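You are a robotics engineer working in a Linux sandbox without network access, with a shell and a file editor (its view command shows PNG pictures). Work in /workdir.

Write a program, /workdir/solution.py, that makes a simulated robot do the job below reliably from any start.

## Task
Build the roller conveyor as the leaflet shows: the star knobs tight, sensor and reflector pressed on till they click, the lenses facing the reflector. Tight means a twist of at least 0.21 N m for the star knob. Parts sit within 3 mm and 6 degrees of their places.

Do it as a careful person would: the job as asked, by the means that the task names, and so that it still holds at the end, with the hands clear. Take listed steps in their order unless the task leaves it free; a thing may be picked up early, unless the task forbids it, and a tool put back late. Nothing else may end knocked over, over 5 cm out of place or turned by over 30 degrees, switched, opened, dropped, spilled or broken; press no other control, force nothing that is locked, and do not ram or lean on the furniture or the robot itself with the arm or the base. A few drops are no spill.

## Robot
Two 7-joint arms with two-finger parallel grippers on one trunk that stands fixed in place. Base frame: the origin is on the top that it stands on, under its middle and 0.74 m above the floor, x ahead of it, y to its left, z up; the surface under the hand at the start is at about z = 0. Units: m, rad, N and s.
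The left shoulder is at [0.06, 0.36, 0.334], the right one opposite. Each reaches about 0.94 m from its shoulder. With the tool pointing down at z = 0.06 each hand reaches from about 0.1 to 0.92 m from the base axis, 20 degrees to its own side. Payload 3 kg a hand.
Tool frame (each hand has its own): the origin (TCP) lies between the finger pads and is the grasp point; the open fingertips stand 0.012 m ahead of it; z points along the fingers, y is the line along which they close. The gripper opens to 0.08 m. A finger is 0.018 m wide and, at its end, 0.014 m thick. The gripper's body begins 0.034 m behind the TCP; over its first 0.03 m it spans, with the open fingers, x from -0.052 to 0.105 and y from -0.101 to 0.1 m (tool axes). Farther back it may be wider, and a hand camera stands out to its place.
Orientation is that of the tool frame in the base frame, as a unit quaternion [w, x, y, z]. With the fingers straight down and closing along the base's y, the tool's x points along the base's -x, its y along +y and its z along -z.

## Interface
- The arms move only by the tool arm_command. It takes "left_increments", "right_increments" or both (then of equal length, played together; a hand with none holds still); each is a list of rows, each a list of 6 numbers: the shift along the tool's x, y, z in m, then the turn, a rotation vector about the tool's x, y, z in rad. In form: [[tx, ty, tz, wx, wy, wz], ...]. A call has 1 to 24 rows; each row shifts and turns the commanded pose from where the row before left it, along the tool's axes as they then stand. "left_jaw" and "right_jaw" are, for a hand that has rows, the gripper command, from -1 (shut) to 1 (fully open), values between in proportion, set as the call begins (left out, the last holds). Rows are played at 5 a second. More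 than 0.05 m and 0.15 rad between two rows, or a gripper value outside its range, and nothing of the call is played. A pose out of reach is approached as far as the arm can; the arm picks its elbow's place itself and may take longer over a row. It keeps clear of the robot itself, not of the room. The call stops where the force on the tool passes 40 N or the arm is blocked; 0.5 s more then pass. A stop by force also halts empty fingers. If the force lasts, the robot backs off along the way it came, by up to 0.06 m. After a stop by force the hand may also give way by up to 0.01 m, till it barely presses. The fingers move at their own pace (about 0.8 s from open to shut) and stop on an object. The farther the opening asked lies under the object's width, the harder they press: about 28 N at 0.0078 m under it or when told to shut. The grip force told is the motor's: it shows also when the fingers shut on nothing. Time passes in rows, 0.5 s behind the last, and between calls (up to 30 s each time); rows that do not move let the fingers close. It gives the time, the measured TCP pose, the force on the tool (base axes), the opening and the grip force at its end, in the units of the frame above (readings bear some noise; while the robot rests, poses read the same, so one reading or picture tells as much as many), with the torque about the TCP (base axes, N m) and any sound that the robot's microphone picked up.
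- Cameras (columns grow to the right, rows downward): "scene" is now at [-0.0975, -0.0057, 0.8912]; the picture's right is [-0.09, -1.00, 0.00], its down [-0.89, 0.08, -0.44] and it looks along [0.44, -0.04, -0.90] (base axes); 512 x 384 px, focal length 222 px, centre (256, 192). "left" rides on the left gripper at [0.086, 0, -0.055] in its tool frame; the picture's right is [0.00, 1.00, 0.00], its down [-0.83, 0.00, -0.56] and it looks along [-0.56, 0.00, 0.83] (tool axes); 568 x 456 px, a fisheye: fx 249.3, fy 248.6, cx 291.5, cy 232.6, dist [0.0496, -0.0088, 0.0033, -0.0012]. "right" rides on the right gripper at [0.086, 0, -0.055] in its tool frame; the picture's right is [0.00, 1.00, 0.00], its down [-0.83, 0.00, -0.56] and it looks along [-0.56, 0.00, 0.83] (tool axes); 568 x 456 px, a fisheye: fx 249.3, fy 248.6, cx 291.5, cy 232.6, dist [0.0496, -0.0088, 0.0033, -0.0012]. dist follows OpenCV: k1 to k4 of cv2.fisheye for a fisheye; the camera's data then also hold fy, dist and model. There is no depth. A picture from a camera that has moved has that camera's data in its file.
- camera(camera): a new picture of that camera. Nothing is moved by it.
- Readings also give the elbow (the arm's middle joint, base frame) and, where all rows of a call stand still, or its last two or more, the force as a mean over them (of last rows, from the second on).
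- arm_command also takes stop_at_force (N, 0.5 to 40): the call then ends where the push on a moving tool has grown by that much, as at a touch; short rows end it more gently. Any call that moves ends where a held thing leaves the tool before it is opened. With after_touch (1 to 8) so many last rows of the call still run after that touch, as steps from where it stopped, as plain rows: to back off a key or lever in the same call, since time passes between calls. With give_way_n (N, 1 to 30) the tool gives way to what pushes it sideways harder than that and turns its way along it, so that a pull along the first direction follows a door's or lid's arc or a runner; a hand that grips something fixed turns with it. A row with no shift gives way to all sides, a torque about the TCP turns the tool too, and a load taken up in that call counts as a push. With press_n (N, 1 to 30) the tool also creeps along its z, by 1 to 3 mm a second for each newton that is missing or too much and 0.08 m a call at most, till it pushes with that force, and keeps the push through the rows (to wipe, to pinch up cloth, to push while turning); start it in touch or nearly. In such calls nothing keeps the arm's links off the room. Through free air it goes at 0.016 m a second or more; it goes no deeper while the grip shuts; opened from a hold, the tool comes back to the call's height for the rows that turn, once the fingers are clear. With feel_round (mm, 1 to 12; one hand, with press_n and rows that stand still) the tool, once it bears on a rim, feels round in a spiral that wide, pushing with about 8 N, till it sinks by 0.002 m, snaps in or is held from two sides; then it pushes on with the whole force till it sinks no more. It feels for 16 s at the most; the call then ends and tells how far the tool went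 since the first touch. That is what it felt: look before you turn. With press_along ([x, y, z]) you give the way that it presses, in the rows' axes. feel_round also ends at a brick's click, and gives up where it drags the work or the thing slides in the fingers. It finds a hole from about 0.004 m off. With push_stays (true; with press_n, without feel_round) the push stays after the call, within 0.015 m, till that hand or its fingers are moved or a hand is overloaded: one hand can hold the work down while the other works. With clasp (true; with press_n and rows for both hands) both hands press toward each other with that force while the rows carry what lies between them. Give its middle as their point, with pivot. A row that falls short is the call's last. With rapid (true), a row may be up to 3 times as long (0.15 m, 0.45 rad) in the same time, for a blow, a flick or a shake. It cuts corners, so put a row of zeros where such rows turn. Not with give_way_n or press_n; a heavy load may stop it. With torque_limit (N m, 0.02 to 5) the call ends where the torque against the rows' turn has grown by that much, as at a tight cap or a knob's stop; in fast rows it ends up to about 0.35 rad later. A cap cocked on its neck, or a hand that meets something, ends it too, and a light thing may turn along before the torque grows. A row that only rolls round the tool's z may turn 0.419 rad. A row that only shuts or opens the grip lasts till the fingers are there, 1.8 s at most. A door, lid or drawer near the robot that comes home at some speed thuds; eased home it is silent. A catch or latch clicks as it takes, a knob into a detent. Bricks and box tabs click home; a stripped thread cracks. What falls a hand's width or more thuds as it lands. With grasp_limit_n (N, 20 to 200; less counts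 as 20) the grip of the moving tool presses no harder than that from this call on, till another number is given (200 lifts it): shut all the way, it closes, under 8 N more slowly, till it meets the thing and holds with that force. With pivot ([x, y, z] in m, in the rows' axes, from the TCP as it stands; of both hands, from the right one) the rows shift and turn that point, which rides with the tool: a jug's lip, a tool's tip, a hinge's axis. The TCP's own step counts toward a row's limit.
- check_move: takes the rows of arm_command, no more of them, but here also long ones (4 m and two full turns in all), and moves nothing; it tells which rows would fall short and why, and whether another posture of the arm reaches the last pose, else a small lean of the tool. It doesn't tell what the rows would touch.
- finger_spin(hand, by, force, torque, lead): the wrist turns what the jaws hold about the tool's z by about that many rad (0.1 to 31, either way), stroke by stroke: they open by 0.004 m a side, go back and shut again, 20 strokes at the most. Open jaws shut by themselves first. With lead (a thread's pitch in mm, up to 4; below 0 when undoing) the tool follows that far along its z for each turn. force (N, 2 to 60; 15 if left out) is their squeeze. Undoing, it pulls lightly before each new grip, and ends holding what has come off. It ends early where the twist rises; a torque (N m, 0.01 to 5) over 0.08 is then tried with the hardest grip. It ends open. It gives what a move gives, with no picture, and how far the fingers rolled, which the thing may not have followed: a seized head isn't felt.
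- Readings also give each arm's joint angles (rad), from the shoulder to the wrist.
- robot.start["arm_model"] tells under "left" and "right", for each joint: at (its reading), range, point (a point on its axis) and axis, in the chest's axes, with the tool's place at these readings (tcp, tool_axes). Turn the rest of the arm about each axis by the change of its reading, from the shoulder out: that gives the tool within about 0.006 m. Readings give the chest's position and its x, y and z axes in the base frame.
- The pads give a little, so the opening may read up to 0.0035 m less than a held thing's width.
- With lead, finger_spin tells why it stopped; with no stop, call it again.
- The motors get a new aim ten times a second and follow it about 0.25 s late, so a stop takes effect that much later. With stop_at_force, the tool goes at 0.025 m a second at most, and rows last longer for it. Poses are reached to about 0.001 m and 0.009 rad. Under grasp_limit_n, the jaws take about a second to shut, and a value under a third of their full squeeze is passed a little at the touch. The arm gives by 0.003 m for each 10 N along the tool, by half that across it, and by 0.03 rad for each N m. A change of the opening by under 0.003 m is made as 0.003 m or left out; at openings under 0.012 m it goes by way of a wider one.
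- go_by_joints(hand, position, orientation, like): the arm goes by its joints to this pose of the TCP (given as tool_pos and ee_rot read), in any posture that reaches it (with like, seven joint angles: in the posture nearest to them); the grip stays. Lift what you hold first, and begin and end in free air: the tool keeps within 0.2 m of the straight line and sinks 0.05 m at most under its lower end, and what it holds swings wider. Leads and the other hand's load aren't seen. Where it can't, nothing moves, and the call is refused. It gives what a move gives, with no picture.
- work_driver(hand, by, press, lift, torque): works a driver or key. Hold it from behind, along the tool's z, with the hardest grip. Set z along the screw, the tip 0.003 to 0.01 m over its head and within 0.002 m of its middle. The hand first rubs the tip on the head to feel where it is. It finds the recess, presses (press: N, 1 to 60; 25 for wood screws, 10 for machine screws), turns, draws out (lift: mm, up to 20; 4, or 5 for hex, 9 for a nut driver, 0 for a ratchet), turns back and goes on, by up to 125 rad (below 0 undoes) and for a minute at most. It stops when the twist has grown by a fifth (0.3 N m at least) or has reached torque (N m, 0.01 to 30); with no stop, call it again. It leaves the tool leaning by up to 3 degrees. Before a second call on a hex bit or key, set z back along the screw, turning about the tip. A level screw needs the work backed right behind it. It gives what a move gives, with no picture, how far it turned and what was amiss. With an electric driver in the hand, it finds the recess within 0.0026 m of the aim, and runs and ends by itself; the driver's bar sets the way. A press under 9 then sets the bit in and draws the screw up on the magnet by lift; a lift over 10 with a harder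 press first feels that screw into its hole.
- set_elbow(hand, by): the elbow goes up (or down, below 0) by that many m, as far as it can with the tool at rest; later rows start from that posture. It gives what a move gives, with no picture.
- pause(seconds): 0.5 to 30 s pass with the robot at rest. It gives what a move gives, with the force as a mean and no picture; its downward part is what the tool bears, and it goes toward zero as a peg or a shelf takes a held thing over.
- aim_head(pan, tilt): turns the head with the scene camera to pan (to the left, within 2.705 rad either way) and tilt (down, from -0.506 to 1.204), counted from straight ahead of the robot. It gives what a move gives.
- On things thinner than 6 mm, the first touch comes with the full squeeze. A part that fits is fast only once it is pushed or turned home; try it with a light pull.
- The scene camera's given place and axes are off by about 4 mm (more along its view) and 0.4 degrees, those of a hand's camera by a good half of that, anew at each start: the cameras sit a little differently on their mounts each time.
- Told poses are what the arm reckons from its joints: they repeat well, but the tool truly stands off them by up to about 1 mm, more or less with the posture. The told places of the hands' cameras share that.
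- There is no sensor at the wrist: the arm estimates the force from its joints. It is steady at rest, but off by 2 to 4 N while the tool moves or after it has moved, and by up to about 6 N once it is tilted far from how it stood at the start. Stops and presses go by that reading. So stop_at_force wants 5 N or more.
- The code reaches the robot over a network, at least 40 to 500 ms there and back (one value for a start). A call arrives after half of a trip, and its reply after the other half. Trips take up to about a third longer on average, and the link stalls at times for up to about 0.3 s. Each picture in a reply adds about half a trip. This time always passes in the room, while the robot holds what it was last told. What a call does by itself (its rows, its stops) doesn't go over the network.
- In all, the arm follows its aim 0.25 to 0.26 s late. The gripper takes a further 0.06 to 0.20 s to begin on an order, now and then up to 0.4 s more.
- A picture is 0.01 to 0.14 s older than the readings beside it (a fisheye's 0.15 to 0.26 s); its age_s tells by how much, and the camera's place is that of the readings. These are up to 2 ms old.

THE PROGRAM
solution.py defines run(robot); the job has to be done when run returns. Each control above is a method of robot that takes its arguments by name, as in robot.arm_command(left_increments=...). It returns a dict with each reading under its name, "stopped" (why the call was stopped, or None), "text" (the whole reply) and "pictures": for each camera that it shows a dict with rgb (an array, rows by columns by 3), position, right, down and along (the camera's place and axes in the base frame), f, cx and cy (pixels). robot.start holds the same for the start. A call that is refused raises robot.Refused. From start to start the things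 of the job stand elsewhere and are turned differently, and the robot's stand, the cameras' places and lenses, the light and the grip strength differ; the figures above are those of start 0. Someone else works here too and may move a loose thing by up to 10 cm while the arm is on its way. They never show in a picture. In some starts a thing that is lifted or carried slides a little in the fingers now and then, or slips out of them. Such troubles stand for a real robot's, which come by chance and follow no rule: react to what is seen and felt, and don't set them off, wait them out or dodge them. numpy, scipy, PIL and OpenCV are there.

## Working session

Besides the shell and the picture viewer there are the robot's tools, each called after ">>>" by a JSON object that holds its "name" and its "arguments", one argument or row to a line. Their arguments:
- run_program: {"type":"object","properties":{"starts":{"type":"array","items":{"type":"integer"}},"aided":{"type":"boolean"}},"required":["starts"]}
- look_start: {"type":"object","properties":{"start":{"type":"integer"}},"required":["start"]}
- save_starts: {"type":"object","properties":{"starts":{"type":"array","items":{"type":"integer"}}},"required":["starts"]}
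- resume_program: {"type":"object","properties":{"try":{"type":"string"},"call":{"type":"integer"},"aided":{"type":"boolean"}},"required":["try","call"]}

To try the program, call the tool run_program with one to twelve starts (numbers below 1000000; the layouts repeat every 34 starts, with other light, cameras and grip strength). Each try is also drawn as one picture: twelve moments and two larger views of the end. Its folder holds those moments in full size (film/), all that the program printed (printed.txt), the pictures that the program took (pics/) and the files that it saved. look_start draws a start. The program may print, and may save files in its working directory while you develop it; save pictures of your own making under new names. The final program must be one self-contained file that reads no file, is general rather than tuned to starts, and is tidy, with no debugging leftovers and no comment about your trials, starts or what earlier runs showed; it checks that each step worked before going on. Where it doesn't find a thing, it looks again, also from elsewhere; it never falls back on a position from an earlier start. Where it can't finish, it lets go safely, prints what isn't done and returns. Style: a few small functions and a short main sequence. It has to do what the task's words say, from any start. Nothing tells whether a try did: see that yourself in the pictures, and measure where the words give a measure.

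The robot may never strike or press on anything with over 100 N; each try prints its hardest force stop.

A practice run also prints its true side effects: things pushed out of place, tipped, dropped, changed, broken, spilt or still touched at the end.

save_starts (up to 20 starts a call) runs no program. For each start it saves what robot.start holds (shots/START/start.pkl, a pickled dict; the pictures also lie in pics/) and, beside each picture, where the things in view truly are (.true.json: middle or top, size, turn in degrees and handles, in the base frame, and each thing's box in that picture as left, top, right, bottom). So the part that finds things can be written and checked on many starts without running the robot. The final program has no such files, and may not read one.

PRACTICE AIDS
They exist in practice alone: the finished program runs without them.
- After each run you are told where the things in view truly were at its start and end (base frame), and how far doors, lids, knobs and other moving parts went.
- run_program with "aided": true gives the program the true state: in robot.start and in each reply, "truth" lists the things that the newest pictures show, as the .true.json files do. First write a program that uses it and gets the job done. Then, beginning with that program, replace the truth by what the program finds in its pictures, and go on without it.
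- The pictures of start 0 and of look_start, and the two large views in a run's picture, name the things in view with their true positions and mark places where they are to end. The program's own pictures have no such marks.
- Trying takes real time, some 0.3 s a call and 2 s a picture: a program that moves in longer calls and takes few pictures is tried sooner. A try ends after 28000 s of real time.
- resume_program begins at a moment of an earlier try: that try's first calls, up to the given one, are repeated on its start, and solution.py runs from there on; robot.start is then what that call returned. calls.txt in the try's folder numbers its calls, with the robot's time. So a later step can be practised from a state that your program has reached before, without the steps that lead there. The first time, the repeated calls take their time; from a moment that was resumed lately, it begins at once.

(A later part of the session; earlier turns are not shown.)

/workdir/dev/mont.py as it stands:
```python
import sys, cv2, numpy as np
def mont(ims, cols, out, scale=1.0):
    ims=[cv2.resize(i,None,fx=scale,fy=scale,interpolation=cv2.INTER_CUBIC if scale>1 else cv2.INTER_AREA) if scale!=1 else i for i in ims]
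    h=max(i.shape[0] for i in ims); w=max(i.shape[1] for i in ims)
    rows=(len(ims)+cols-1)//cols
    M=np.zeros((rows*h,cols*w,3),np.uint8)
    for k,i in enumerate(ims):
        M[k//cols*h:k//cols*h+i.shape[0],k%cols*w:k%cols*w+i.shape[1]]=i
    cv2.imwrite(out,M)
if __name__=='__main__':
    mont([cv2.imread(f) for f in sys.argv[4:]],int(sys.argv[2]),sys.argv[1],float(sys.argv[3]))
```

View /workdir/v/a.png

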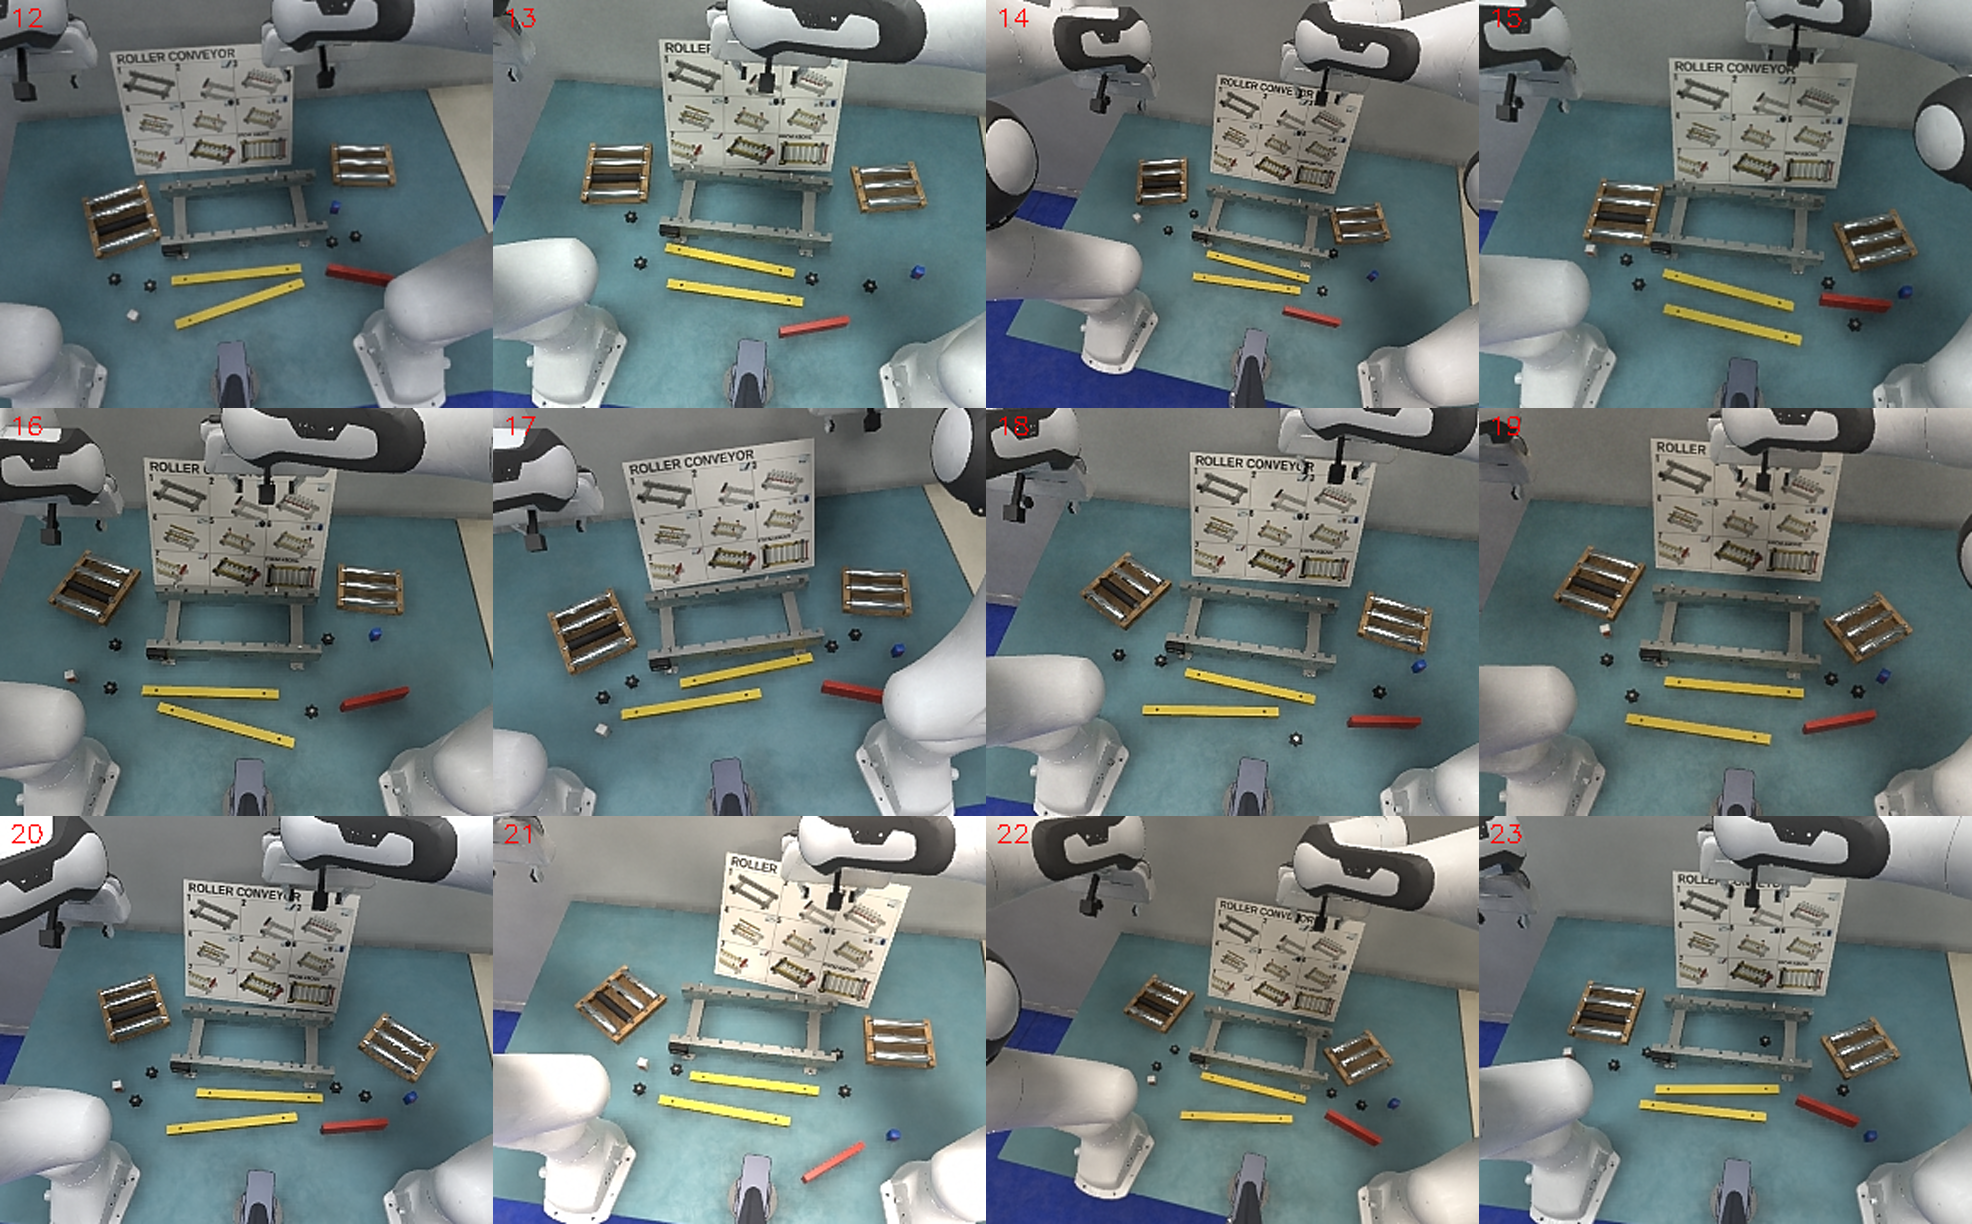

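View /workdir/v/b.png

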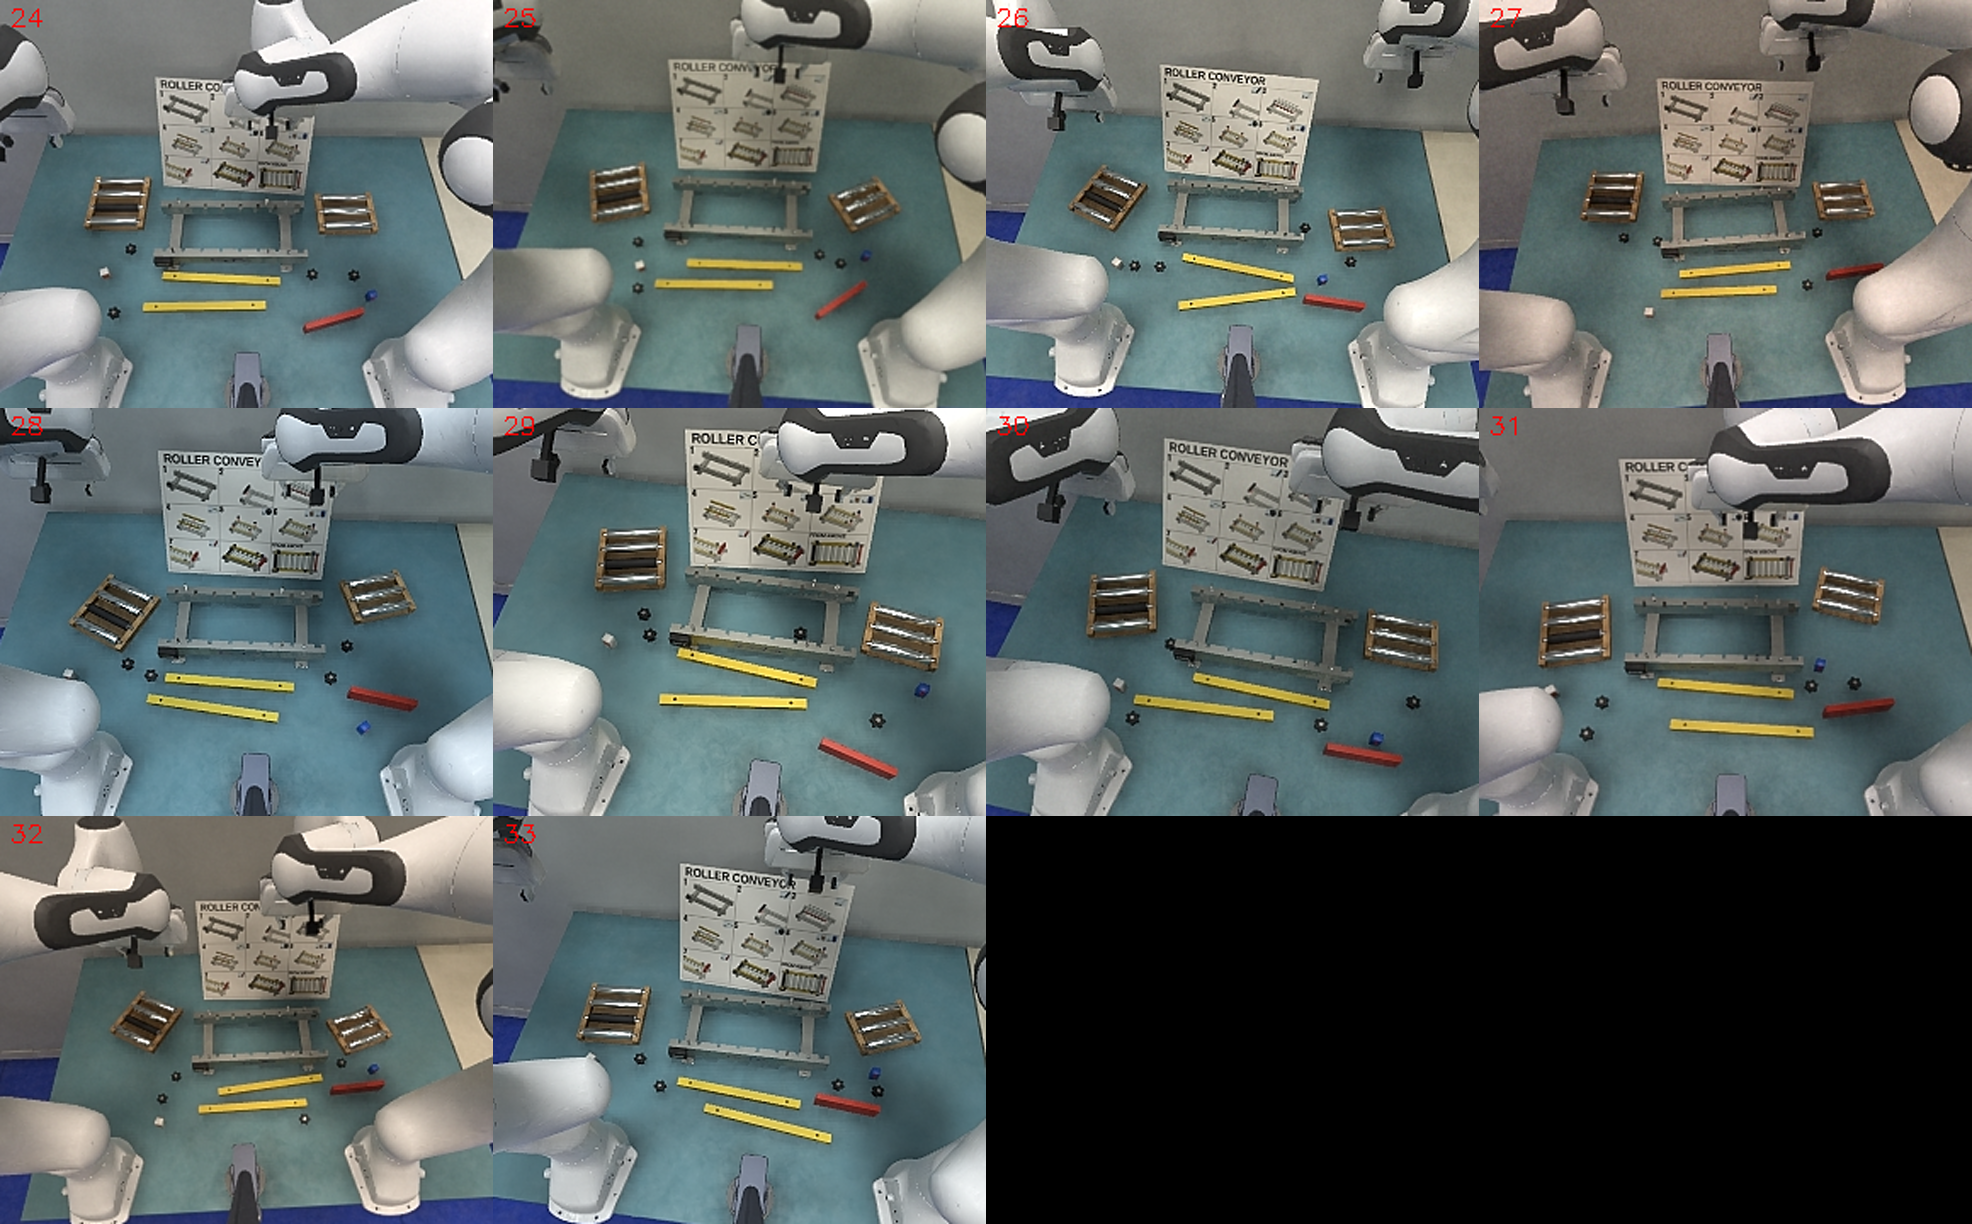

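```bash
cd /workdir; cat > dev/lib0.py <<'E'
import numpy as np, pickle
from scipy.spatial.transform import Rotation as Rot

def down(yaw=0.0, lean=0.0):
    return Rot.from_euler('z', yaw).as_matrix() @ np.diag([-1., 1, -1]) @ Rot.from_euler('y', lean).as_matrix()

class Bot:
    def __init__(s, robot):
        s.r = robot; s.st = robot.start; s.n = 0; s.shots = []
    def pose(s, h):
        q = s.st[h+'_ee_rot']
        return np.array(s.st[h+'_tool_pos']), Rot.from_quat([q[1], q[2], q[3], q[0]]).as_matrix()
    def rows(s, h, p1, R1, step=0.045, turn=0.14):
        p0, R0 = s.pose(h)
        w = Rot.from_matrix(R0.T @ R1).as_rotvec()
        n = int(max(1, np.ceil(np.linalg.norm(p1-p0)/step), np.ceil(np.linalg.norm(w)/turn)))
        out = []
        for k in range(n):
            Rk = R0 @ Rot.from_rotvec(w*k/n).as_matrix()
            out.append([float(v) for v in np.r_[Rk.T @ (p1-p0)/n, w/n]])
        return out
    def move(s, h, p, R=None, jaw=None, step=0.045, **kw):
        p = np.array(p, float)
        if R is None: R = s.pose(h)[1]
        rows = s.rows(h, p, R, step)
        for i in range(0, len(rows), 24):
            a = {h+'_increments': rows[i:i+24]}
            if jaw is not None: a[h+'_jaw'] = jaw
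            s.st = s.r.arm_command(**a, **kw)
        q, Q = s.pose(h)
        print(h, 'move', p.round(4), 'err', ((q-p)*1000).round(1), np.degrees(Rot.from_matrix(Q@R.T).as_rotvec()).round(2), 'F', s.st[h+'_force'], s.st['stopped'], 't', s.st['time'], list(s.st.get('pictures', {})), s.st[h+'_joint angles'])
        return s.st
    def shot(s, cam, tag=''):
        r = s.r.camera(camera=cam)
        s.shots.append((tag, cam, r))
        return r
    def save(s):
        pickle.dump(s.shots, open('shots.pkl', 'wb'))
E
cat dev/lib0.py > solution.py; cat >> solution.py <<'E'

def run(robot):
    b = Bot(robot)
    r = b.move('right', [0.45, -0.35, 0.35], down())
    print(r['text'])
    print({k: v for k, v in r.items() if k not in ('pictures', 'text')})
    r = b.shot('scene'); print(r['text']); print(r.keys())
    for p, yaw, lean in [([0.42, 0.0, 0.30], 0, 0), ([0.42, 0.0, 0.25], 0, 0.45), ([0.42, 0.08, 0.16], 0, 0.45), ([0.42, -0.16, 0.16], 0, 0.45), ([0.42, -0.16, 0.13], 0, 0), ([0.33, -0.16, 0.12], 0, 0), ([0.33, 0.08, 0.12], 0, 0), ([0.42, 0.08, 0.13], 0, 0),
        ([0.48, 0.05, 0.18], 0, -0.5), ([0.48, -0.1, 0.18], 0, -0.5)]:
        b.move('left', p, down(yaw, -lean))
        b.shot('left')
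    b.move('left', [0.42, 0.0, 0.30], down())
    b.move('left', [0.42, 0.35, 0.30], down())
    b.save()
E
```

```text
(no output)
```

>>> {"name": "run_program", "arguments": {
  "starts": [0],
  "aided": true
}}

```text
start 0: the program ran to its end; ended at 27 s after 24 calls; force stops 0; side effects: none; picture: runs/003_start0/film.png
truly, at the start (base frame, m): drive roller middle [0.452, 0.284, 0.02], turned -62.0 degrees; steel roller middle [0.412, 0.262, 0.02], turned -62.0 degrees; steel roller middle [0.493, 0.306, 0.02], turned -62.0 degrees; steel roller middle [0.533, 0.328, 0.02], turned -62.0 degrees; steel roller middle [0.435, -0.38, 0.02], turned -90.0 degrees; steel roller middle [0.481, -0.38, 0.02], turned -90.0 degrees; steel roller middle [0.527, -0.38, 0.02], turned -90.0 degrees; side guide middle [0.165, 0.005, 0.008], turned -86.0 degrees; side guide middle [0.237, -0.037, 0.008], turned -83.0 degrees; end stop middle [0.207, -0.309, 0.023], turned 12.0 degrees; star knob middle [0.314, 0.236, 0.012], turned -71.0 degrees; star knob middle [0.33, -0.26, 0.011], turned -60.0 degrees; star knob middle [0.315, 0.162, 0.012], turned -60.0 degrees; star knob middle [0.282, -0.39, 0.012], turned -113.0 degrees; light sensor middle [0.332, -0.354, 0.018], turned -112.0 degrees; reflector middle [0.176, 0.26, 0.018], turned -100.0 degrees
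truly, at the end (base frame, m): drive roller middle [0.452, 0.284, 0.02], turned -62.0 degrees; steel roller middle [0.412, 0.262, 0.02], turned -62.0 degrees; steel roller middle [0.493, 0.306, 0.02], turned -62.0 degrees; steel roller middle [0.533, 0.328, 0.02], turned -62.0 degrees; steel roller middle [0.435, -0.38, 0.02], turned -90.0 degrees; steel roller middle [0.481, -0.38, 0.02], turned -90.0 degrees; steel roller middle [0.527, -0.38, 0.02], turned -90.0 degrees; side guide middle [0.165, 0.005, 0.008], turned -86.0 degrees; side guide middle [0.237, -0.037, 0.008], turned -83.0 degrees; end stop middle [0.207, -0.309, 0.023], turned 12.0 degrees; star knob middle [0.314, 0.236, 0.012], turned -71.0 degrees; star knob middle [0.33, -0.26, 0.011], turned -60.0 degrees; star knob middle [0.315, 0.162, 0.012], turned -60.0 degrees; star knob middle [0.282, -0.39, 0.012], turned -113.0 degrees; light sensor middle [0.332, -0.354, 0.018], turned -112.0 degrees; reflector middle [0.176, 0.26, 0.018], turned -100.0 degrees
p_z': [-0.001, 0.024]}, {'name': 'star knob', 'centre': [0.315, 0.162, 0.012], 'size': [0.032, 0.028, 0.023], 'yaw': -60.0, 'tilt': 0, 'foot_top_z': [0.0, 0.023]}, {'name': 'star knob', 'centre': [0.282, -0.39, 0.012], 'size': [0.032, 0.028, 0.023], 'yaw': -113.0, 'tilt': 0, 'foot_top_z': [0.0, 0.023]}, {'name': 'light sensor', 'centre': [0.332, -0.354, 0.018], 'size': [0.02, 0.018, 0.036], 'yaw': -112.0, 'tilt': 0, 'foot_top_z': [0.0, 0.036]}, {'name': 'reflector', 'centre': [0.176, 0.26, 0.018], 'size': [0.02, 0.018, 0.036], 'yaw': -100.0, 'tilt': 0, 'foot_top_z': [0.0, 0.036]}]}
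taken
dict_keys(['stopped', 'text', 'taken', 'truth', 'pictures'])
left move [0.42 0.   0.3 ] err [0.9 0.5 0.2] [0.   0.   0.11] F [-0.4, 1.0, -0.3] None t 5.7 [] [0.319, -0.087, 0.456, 2.248, 0.045, 0.974, 0.75]
left move [0.42 0.   0.25] err [-1.4 -0.8  0.3] [ 0.05  0.13 -0.22] F [-1.3, 1.7, -0.6] None t 8.2 [] [0.241, -0.113, 0.585, 2.499, -0.576, 0.496, 1.304]
left move [0.42 0.08 0.16] err [ 0.5  0.2 -0.5] [-0.05 -0.09  0.22] F [-0.8, 0.1, -1.3] None t 9.8 [] [0.08, 0.009, 0.522, 2.639, -1.161, 0.278, 1.702]
left move [ 0.42 -0.16  0.16] err [-0.6 -0.5 -0.3] [ 0.03 -0.09 -0.11] F [1.2, 0.5, -0.5] None t 12.1 [] [0.443, 0.501, 0.616, 1.998, -1.075, 0.754, 1.792]
left move [ 0.42 -0.16  0.13] err [-0.2  0.2  0.3] [-0.11  0.11  0.  ] F [-1.4, -0.5, -0.8] None t 13.8 [] [0.236, 0.703, 0.803, 1.866, -0.658, 0.859, 1.37]
left move [ 0.33 -0.16  0.12] err [0.2 0.8 0.3] [-0.23 -0.11  0.11] F [-1.4, -1.3, -2.3] None t 15.4 [] [0.269, 0.621, 0.843, 2.054, -0.681, 0.763, 1.539]
left move [0.33 0.08 0.12] err [ 0.3 -0.4  1. ] [ 0.46  0.   -0.11] F [0.0, -0.6, -0.3] None t 17.8 [] [-0.883, 0.115, 1.627, 2.751, -0.304, 0.421, 1.019]
left move [0.42 0.08 0.13] err [ 0.7 -0.1 -0.2] [ 0.11  0.23 -0.23] F [-0.9, 0.5, -1.8] None t 19.4 [] [-0.489, 0.269, 1.089, 2.524, -0.471, 0.545, 0.993]
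left move [0.48 0.05 0.18] err [-0.8  0.8  0.5] [-0.14 -0.05 -0.08] F [-1.8, -0.2, -0.8] None t 21.1 [] [-0.4, 0.639, 1.052, 1.965, -0.253, 1.264, 0.799]
left move [ 0.48 -0.1   0.18] err [ 1.6 -0.4  0.1] [ 0.11 -0.16 -0.03] F [-2.1, -1.2, -1.1] None t 22.9 [] [0.028, 0.867, 0.934, 1.553, -0.293, 1.361, 0.984]
left move [0.42 0.   0.3 ] err [-0.6  0.2 -0.2] [-0.34  0.    0.34] F [-3.0, -0.6, -2.6] None t 25.1 [] [-0.595, -0.353, 1.311, 2.239, 0.407, 1.031, 0.49]
left move [0.42 0.35 0.3 ] err [-0.2 -0.5  0.8] [0. 0. 0.] F [-1.4, 0.6, -1.3] None t 27.4 [] [-0.532, -0.639, 0.541, 2.683, 0.361, 1.054, -0.267]
```

```bash
cd /workdir; ls -R runs/003_start0 | head -70; cut -c1-600 runs/003_start0/printed.txt | head -40; cat runs/003_start0/calls.txt | cut -c1-200 | head; python3 dev/mont.py v/a.png 3 1.15 $(ls runs/003_start0/pics/*left.png | sed -n 2,11p)
```

```text
runs/003_start0:
calls.txt
film
film.png
pics
printed.txt
shots.pkl
solution.py

runs/003_start0/film:
00_0s.png
01_3s.png
02_3s.png
03_8s.png
04_8s.png
05_14s.png
06_14s.png
07_19s.png
08_19s.png
09_25s.png
10_25s.png
11_27s.png

runs/003_start0/pics:
000_left.json
000_left.png
000_right.json
000_right.png
000_scene.json
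000_scene.png
002_scene.json
002_scene.png
004_left.json
004_left.png
007_left.json
007_left.png
009_left.json
009_left.png
011_left.json
011_left.png
014_left.json
014_left.png
016_left.json
016_left.png
018_left.json
018_left.png
021_left.json
021_left.png
023_left.json
023_left.png
025_left.json
025_left.png
right move [ 0.45 -0.35  0.35] err [0.7 0.  0.2] [0. 0. 0.] F [0.6, -1.6, -0.8] None t 2.8 [] [0.11, -0.499, -0.075, 2.522, -0.04, 1.119, 0.061]
time: 2.8
left_tool_pos: [0.4664, 0.2626, 0.3127]
left_ee_rot: [0.0, -0.001, 1.0, 0.0]
left_force: [-0.8, 1.1, -0.4]
left_ft_torque: [-0.05, -0.16, 0.07]
left_width: 0.08
left_finger_force: 0.0
left_joint angles: [0.127, -0.372, 0.103, 2.513, 0.044, 1.0, 0.202]
left_elbow: [0.0212, 0.3567, 0.6579]
right_tool_pos: [0.4507, -0.35, 0.3502]
right_ee_rot: [0.0, 0.0, 1.0, 0.0]
right_force: [0.6, -1.6, -0.8]
right_ft_torque: [0.09, 0.11, -0.24]
right_width: 0.08
right_finger_force: 0.0
right_joint angles: [0.11, -0.499, -0.075, 2.522, -0.04, 1.119, 0.061]
right_elbow: [-0.0178, -0.3749, 0.651]
right joints allow a turn about the tool's z of: [2.967, -4.538]
chest position: [-0.0, 0.0, 0.3339]
chest axes: [[1.0, 0.0, 0.0], [0.0, 1.0, 0.0], [0.0, 0.0, 1.0]]
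head pan, tilt: [-0.091, 1.114]
{'stopped': None, 'time': 2.8, 'left_tool_pos': [0.4664, 0.2626, 0.3127], 'left_ee_rot': [0.0, -0.001, 1.0, 0.0], 'left_force': [-0.8, 1.1, -0.4], 'left_ft_torque': [-0.05, -0.16, 0.07], 'left_width': 0.08, 'left_finger_force': 0.0, 'left_joint angles': [0.127, -0.372, 0.103, 2.513, 0.044, 1.0, 0.202], 'left_elbow': [0.0212, 0.3567, 0.6579], 'right_tool_pos': [0.4507, -0.35, 0.3502], 'right_ee_rot': [0.0, 0.0, 1.0, 0.0], 'right_force': [0.6, -1.6, -0.8], 'right_ft_torque': [0.09, 0.11, -0.24], 'right_width': 0.08, 'right_finger_force': 0.0, 'right_joint angles': [0.11, -0.499, -0.075, 2.522, -
taken
dict_keys(['stopped', 'text', 'taken', 'truth', 'pictures'])
left move [0.42 0.   0.3 ] err [0.9 0.5 0.2] [0.   0.   0.11] F [-0.4, 1.0, -0.3] None t 5.7 [] [0.319, -0.087, 0.456, 2.248, 0.045, 0.974, 0.75]
left move [0.42 0.   0.25] err [-1.4 -0.8  0.3] [ 0.05  0.13 -0.22] F [-1.3, 1.7, -0.6] None t 8.2 [] [0.241, -0.113, 0.585, 2.499, -0.576, 0.496, 1.304]
left move [0.42 0.08 0.16] err [ 0.5  0.2 -0.5] [-0.05 -0.09  0.22] F [-0.8, 0.1, -1.3] None t 9.8 [] [0.08, 0.009, 0.522, 2.639, -1.161, 0.278, 1.702]
left move [ 0.42 -0.16  0.16] err [-0.6 -0.5 -0.3] [ 0.03 -0.09 -0.11] F [1.2, 0.5, -0.5] None t 12.1 [] [0.443, 0.501, 0.616, 1.998, -1.075, 0.754, 1.792]
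left move [ 0.42 -0.16  0.13] err [-0.2  0.2  0.3] [-0.11  0.11  0.  ] F [-1.4, -0.5, -0.8] None t 13.8 [] [0.236, 0.703, 0.803, 1.866, -0.658, 0.859, 1.37]
left move [ 0.33 -0.16  0.12] err [0.2 0.8 0.3] [-0.23 -0.11  0.11] F [-1.4, -1.3, -2.3] None t 15.4 [] [0.269, 0.621, 0.843, 2.054, -0.681, 0.763, 1.539]
left move [0.33 0.08 0.12] err [ 0.3 -0.4  1. ] [ 0.46  0.   -0.11] F [0.0, -0.6, -0.3] None t 17.8 [] [-0.883, 0.115, 1.627, 2.751, -0.304, 0.421, 1.019]
left move [0.42 0.08 0.13] err [ 0.7 -0.1 -0.2] [ 0.11  0.23 -0.23] F [-0.9, 0.5, -1.8] None t 19.4 [] [-0.489, 0.269, 1.089, 2.524, -0.471, 0.545, 0.993]
left move [0.48 0.05 0.18] err [-0.8  0.8  0.5] [-0.14 -0.05 -0.08] F [-1.8, -0.2, -0.8] None t 21.1 [] [-0.4, 0.639, 1.052, 1.965, -0.253, 1.264, 0.799]
left move [ 0.48 -0.1   0.18] err [ 1.6 -0.4  0.1] [ 0.11 -0.16 -0.03] F [-2.1, -1.2, -1.1] None t 22.9 [] [0.028, 0.867, 0.934, 1.553, -0.293, 1.361, 0.984]
left move [0.42 0.   0.3 ] err [-0.6  0.2 -0.2] [-0.34  0.    0.34] F [-3.0, -0.6, -2.6] None t 25.1 [] [-0.595, -0.353, 1.311, 2.239, 0.407, 1.031, 0.49]
left move [0.42 0.35 0.3 ] err [-0.2 -0.5  0.8] [0. 0. 0.] F [-1.4, 0.6, -1.3] None t 27.4 [] [-0.532, -0.639, 0.541, 2.683, 0.361, 1.054, -0.267]
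1 2.8 s arm_command
2 3.0 s camera
3 5.7 s arm_command
4 5.9 s camera
5 8.2 s arm_command
6 8.4 s camera
7 9.8 s arm_command
8 9.9 s camera
9 12.1 s arm_command
10 12.2 s camera
```

View /workdir/v/a.png

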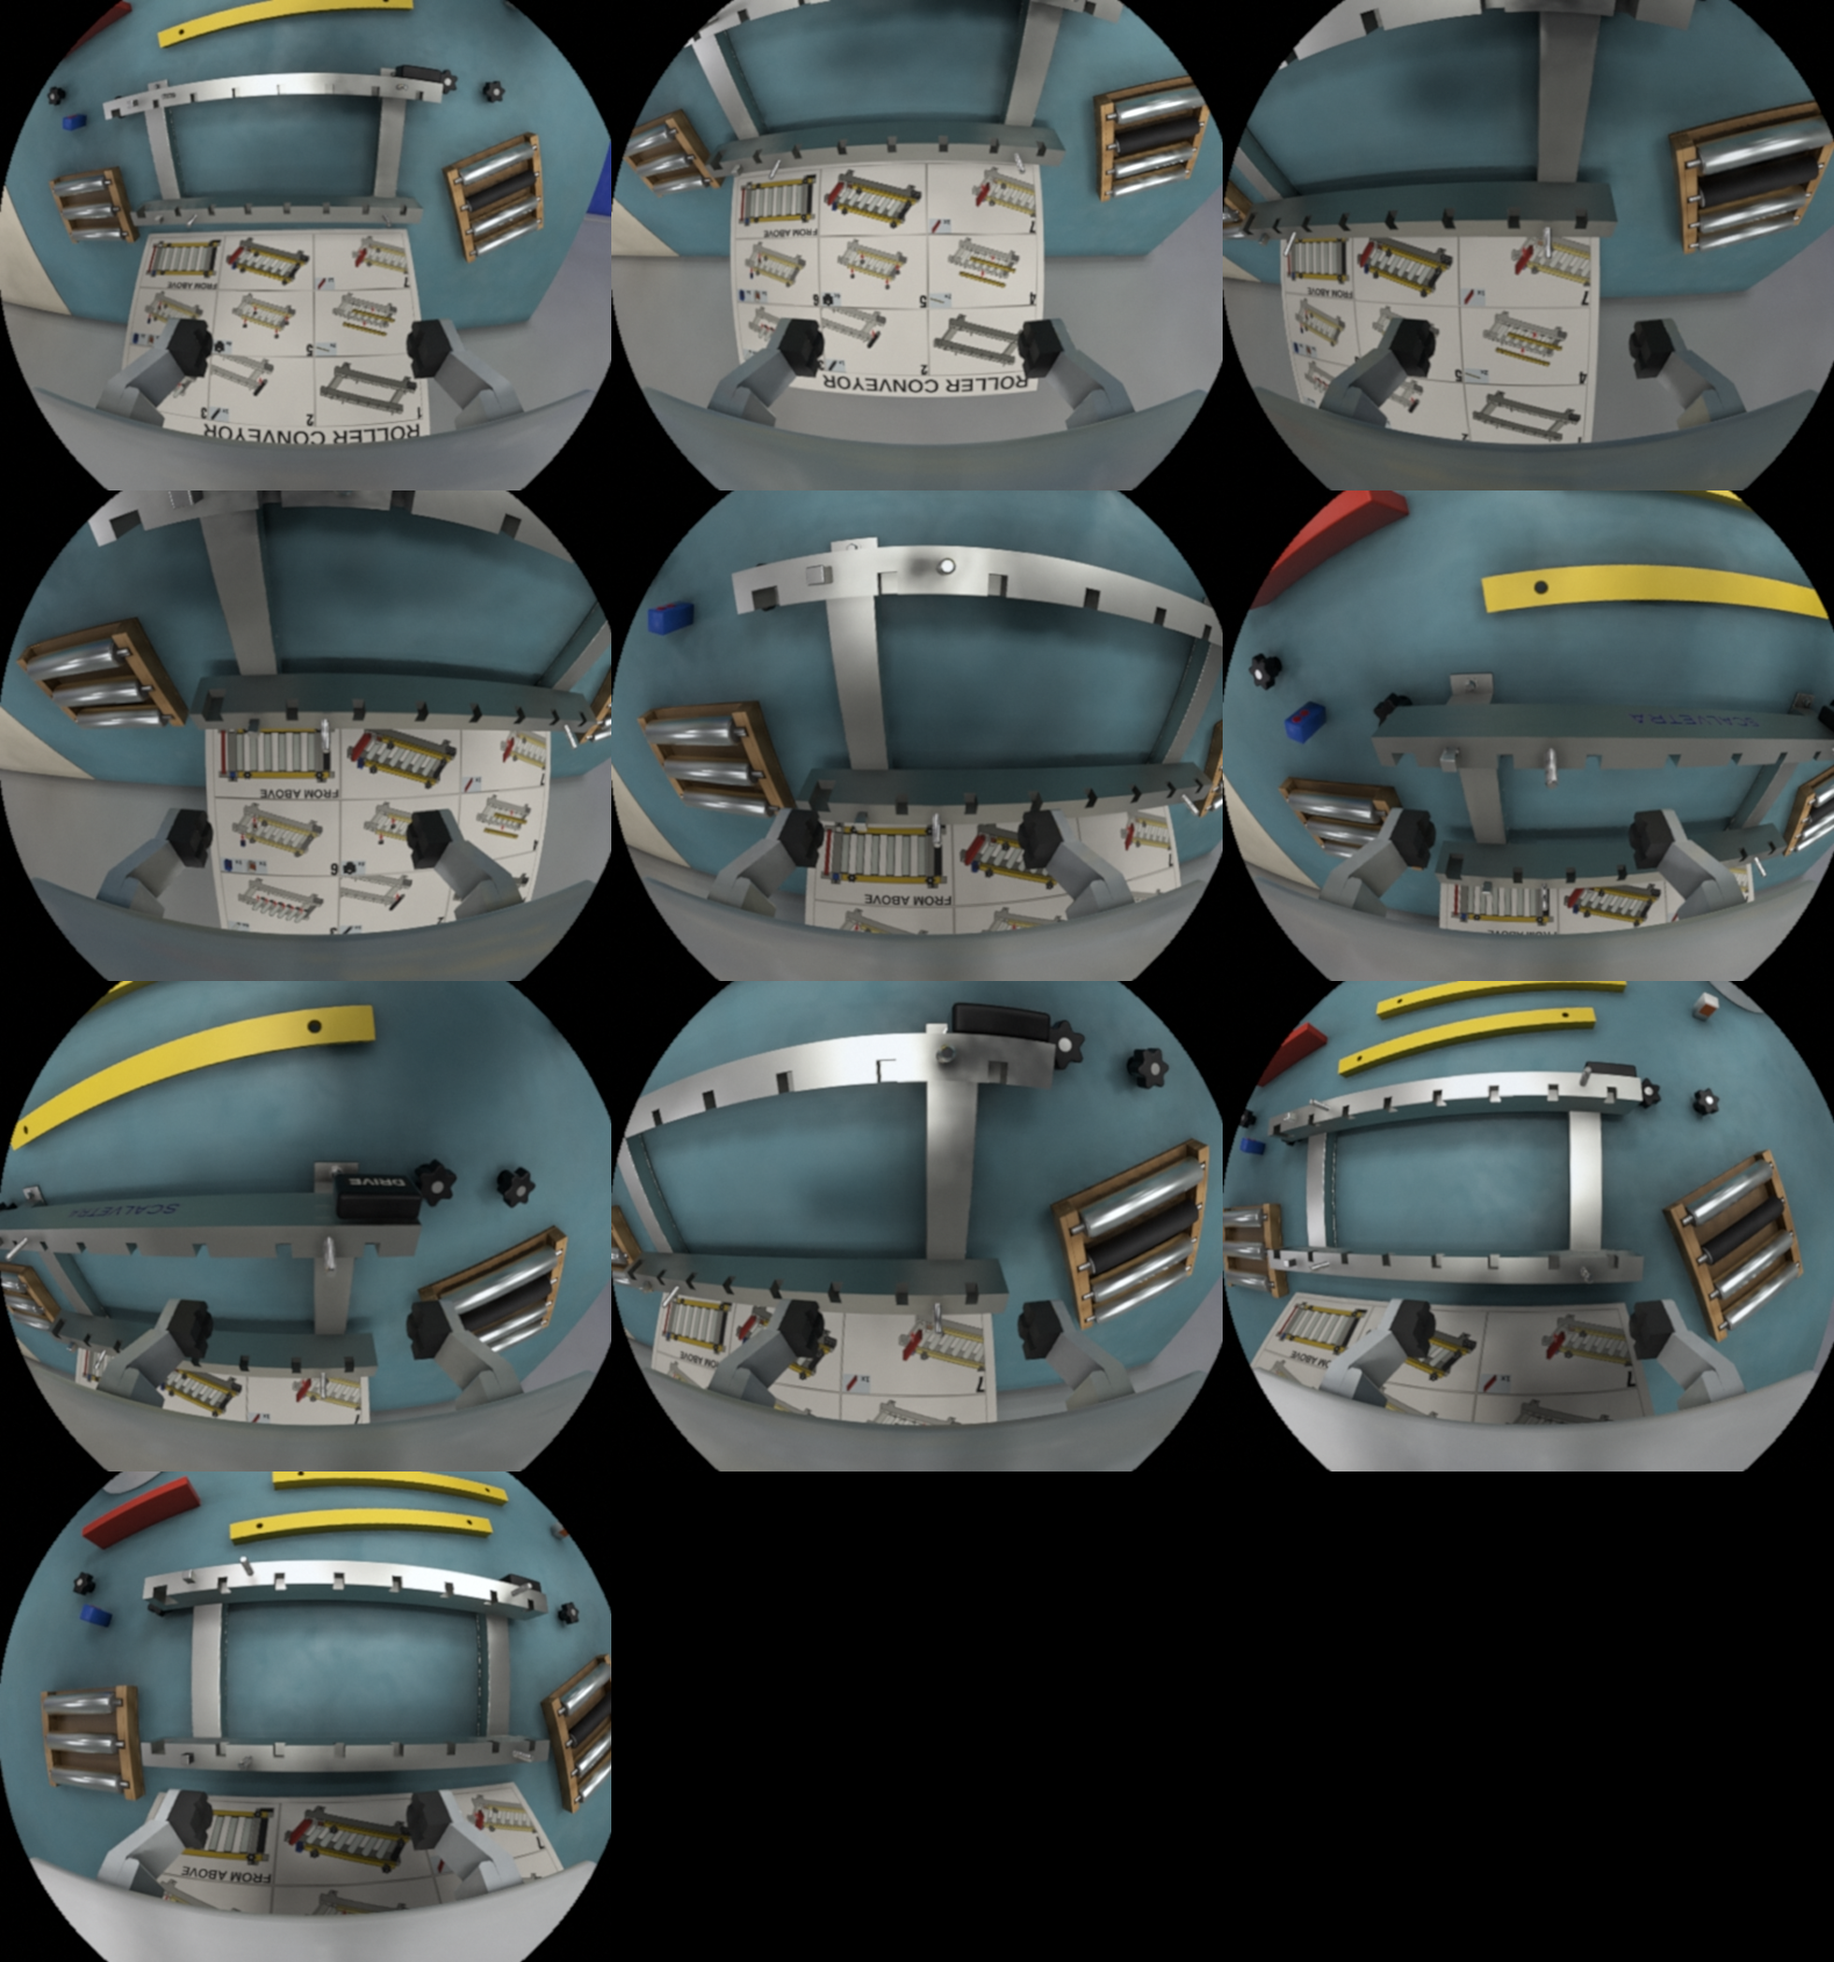

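View /workdir/runs/003_start0/film.png

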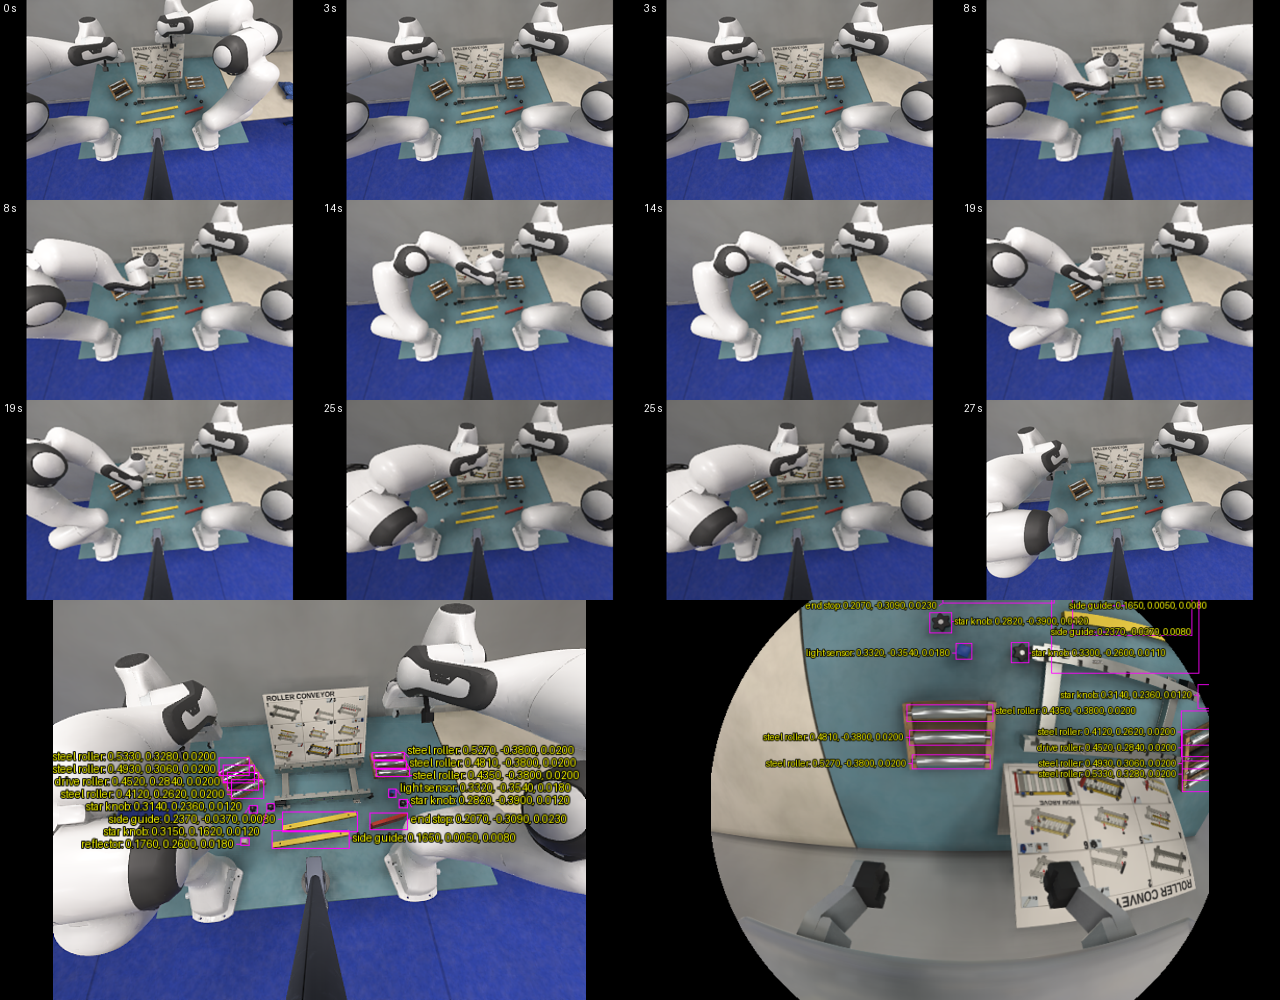

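```bash
cd /workdir; cat > dev/geo.py <<'E'
import numpy as np, cv2, json, glob, pickle
def load(f):
    c=json.load(open(f.replace('.png','.json')))
    c={k:(np.array(v) if isinstance(v,list) else v) for k,v in c.items()}
    c['rgb']=cv2.imread(f)[:,:,::-1].copy()
    return c
def axes(c):
    A=np.array([c['right'],c['down'],c['along']],float)
    u,_,vt=np.linalg.svd(A); return u@vt
def project(c,P):
    q=(np.asarray(P,float)-c['position'])@axes(c).T
    if 'dist' in c:
        r=np.hypot(q[...,0],q[...,1])+1e-12; th=np.arctan2(r,q[...,2]); k=c['dist']; t2=th*th
        s=th*(1+t2*(k[0]+t2*(k[1]+t2*(k[2]+t2*k[3]))))/r
        return np.stack([c['cx']+c['f']*s*q[...,0],c['cy']+c['fy']*s*q[...,1]],-1)
    return np.stack([c['cx']+c['f']*q[...,0]/q[...,2],c['cy']+c['f']*q[...,1]/q[...,2]],-1)
def ray(c,uv):
    uv=np.asarray(uv,float)
    x=(uv[...,0]-c['cx'])/c['f']; y=(uv[...,1]-c['cy'])/c.get('fy',c['f'])
    if 'dist' in c:
        rd=np.hypot(x,y)+1e-12; th=rd.copy(); k=c['dist']
        for _ in range(10):
            t2=th*th; th=rd/(1+t2*(k[0]+t2*(k[1]+t2*(k[2]+t2*k[3]))))
        d=np.stack([np.sin(th)*x/rd,np.sin(th)*y/rd,np.cos(th)],-1)
    else:
        d=np.stack([x,y,np.ones_like(x)],-1); d/=np.linalg.norm(d,axis=-1,keepdims=True)
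    return d@axes(c)
def onz(c,uv,z):
    d=ray(c,uv); return c['position']+d*((z-c['position'][2])/d[...,2])[...,None]
def plane(c,o,eu,ev,nu,nv):
    U,V=np.meshgrid(np.arange(nu),np.arange(nv))
    P=np.asarray(o)+U[...,None]*np.asarray(eu)+V[...,None]*np.asarray(ev)
    m=project(c,P).astype(np.float32)
    return cv2.remap(np.ascontiguousarray(c['rgb'][:,:,::-1]),m[...,0],m[...,1],cv2.INTER_CUBIC)
def tri(obs):
    A=np.zeros((3,3)); b=np.zeros(3)
    for c,uv in obs:
        d=ray(c,np.array(uv,float)); M=np.eye(3)-np.outer(d,d); A+=M; b+=M@c['position']
    p=np.linalg.solve(A,b)
    return p,[np.round(project(c,p)-uv,1) for c,uv in obs]
E
python3 - <<'E'
import sys; sys.path.insert(0,'dev')
from geo import *; from mont import mont
fs=sorted(glob.glob('runs/003_start0/pics/*left.png'))[1:]
cs=[load(f) for f in fs]
z=0.06
ims=[plane(cs[i],[0.53,0.17,z],[0,-0.0005,0],[-0.0005,0,0],900,480) for i in (0,4,7,8,9,5)]
mont(ims,2,'v/a.png')
E
```

```text
(no output)
```

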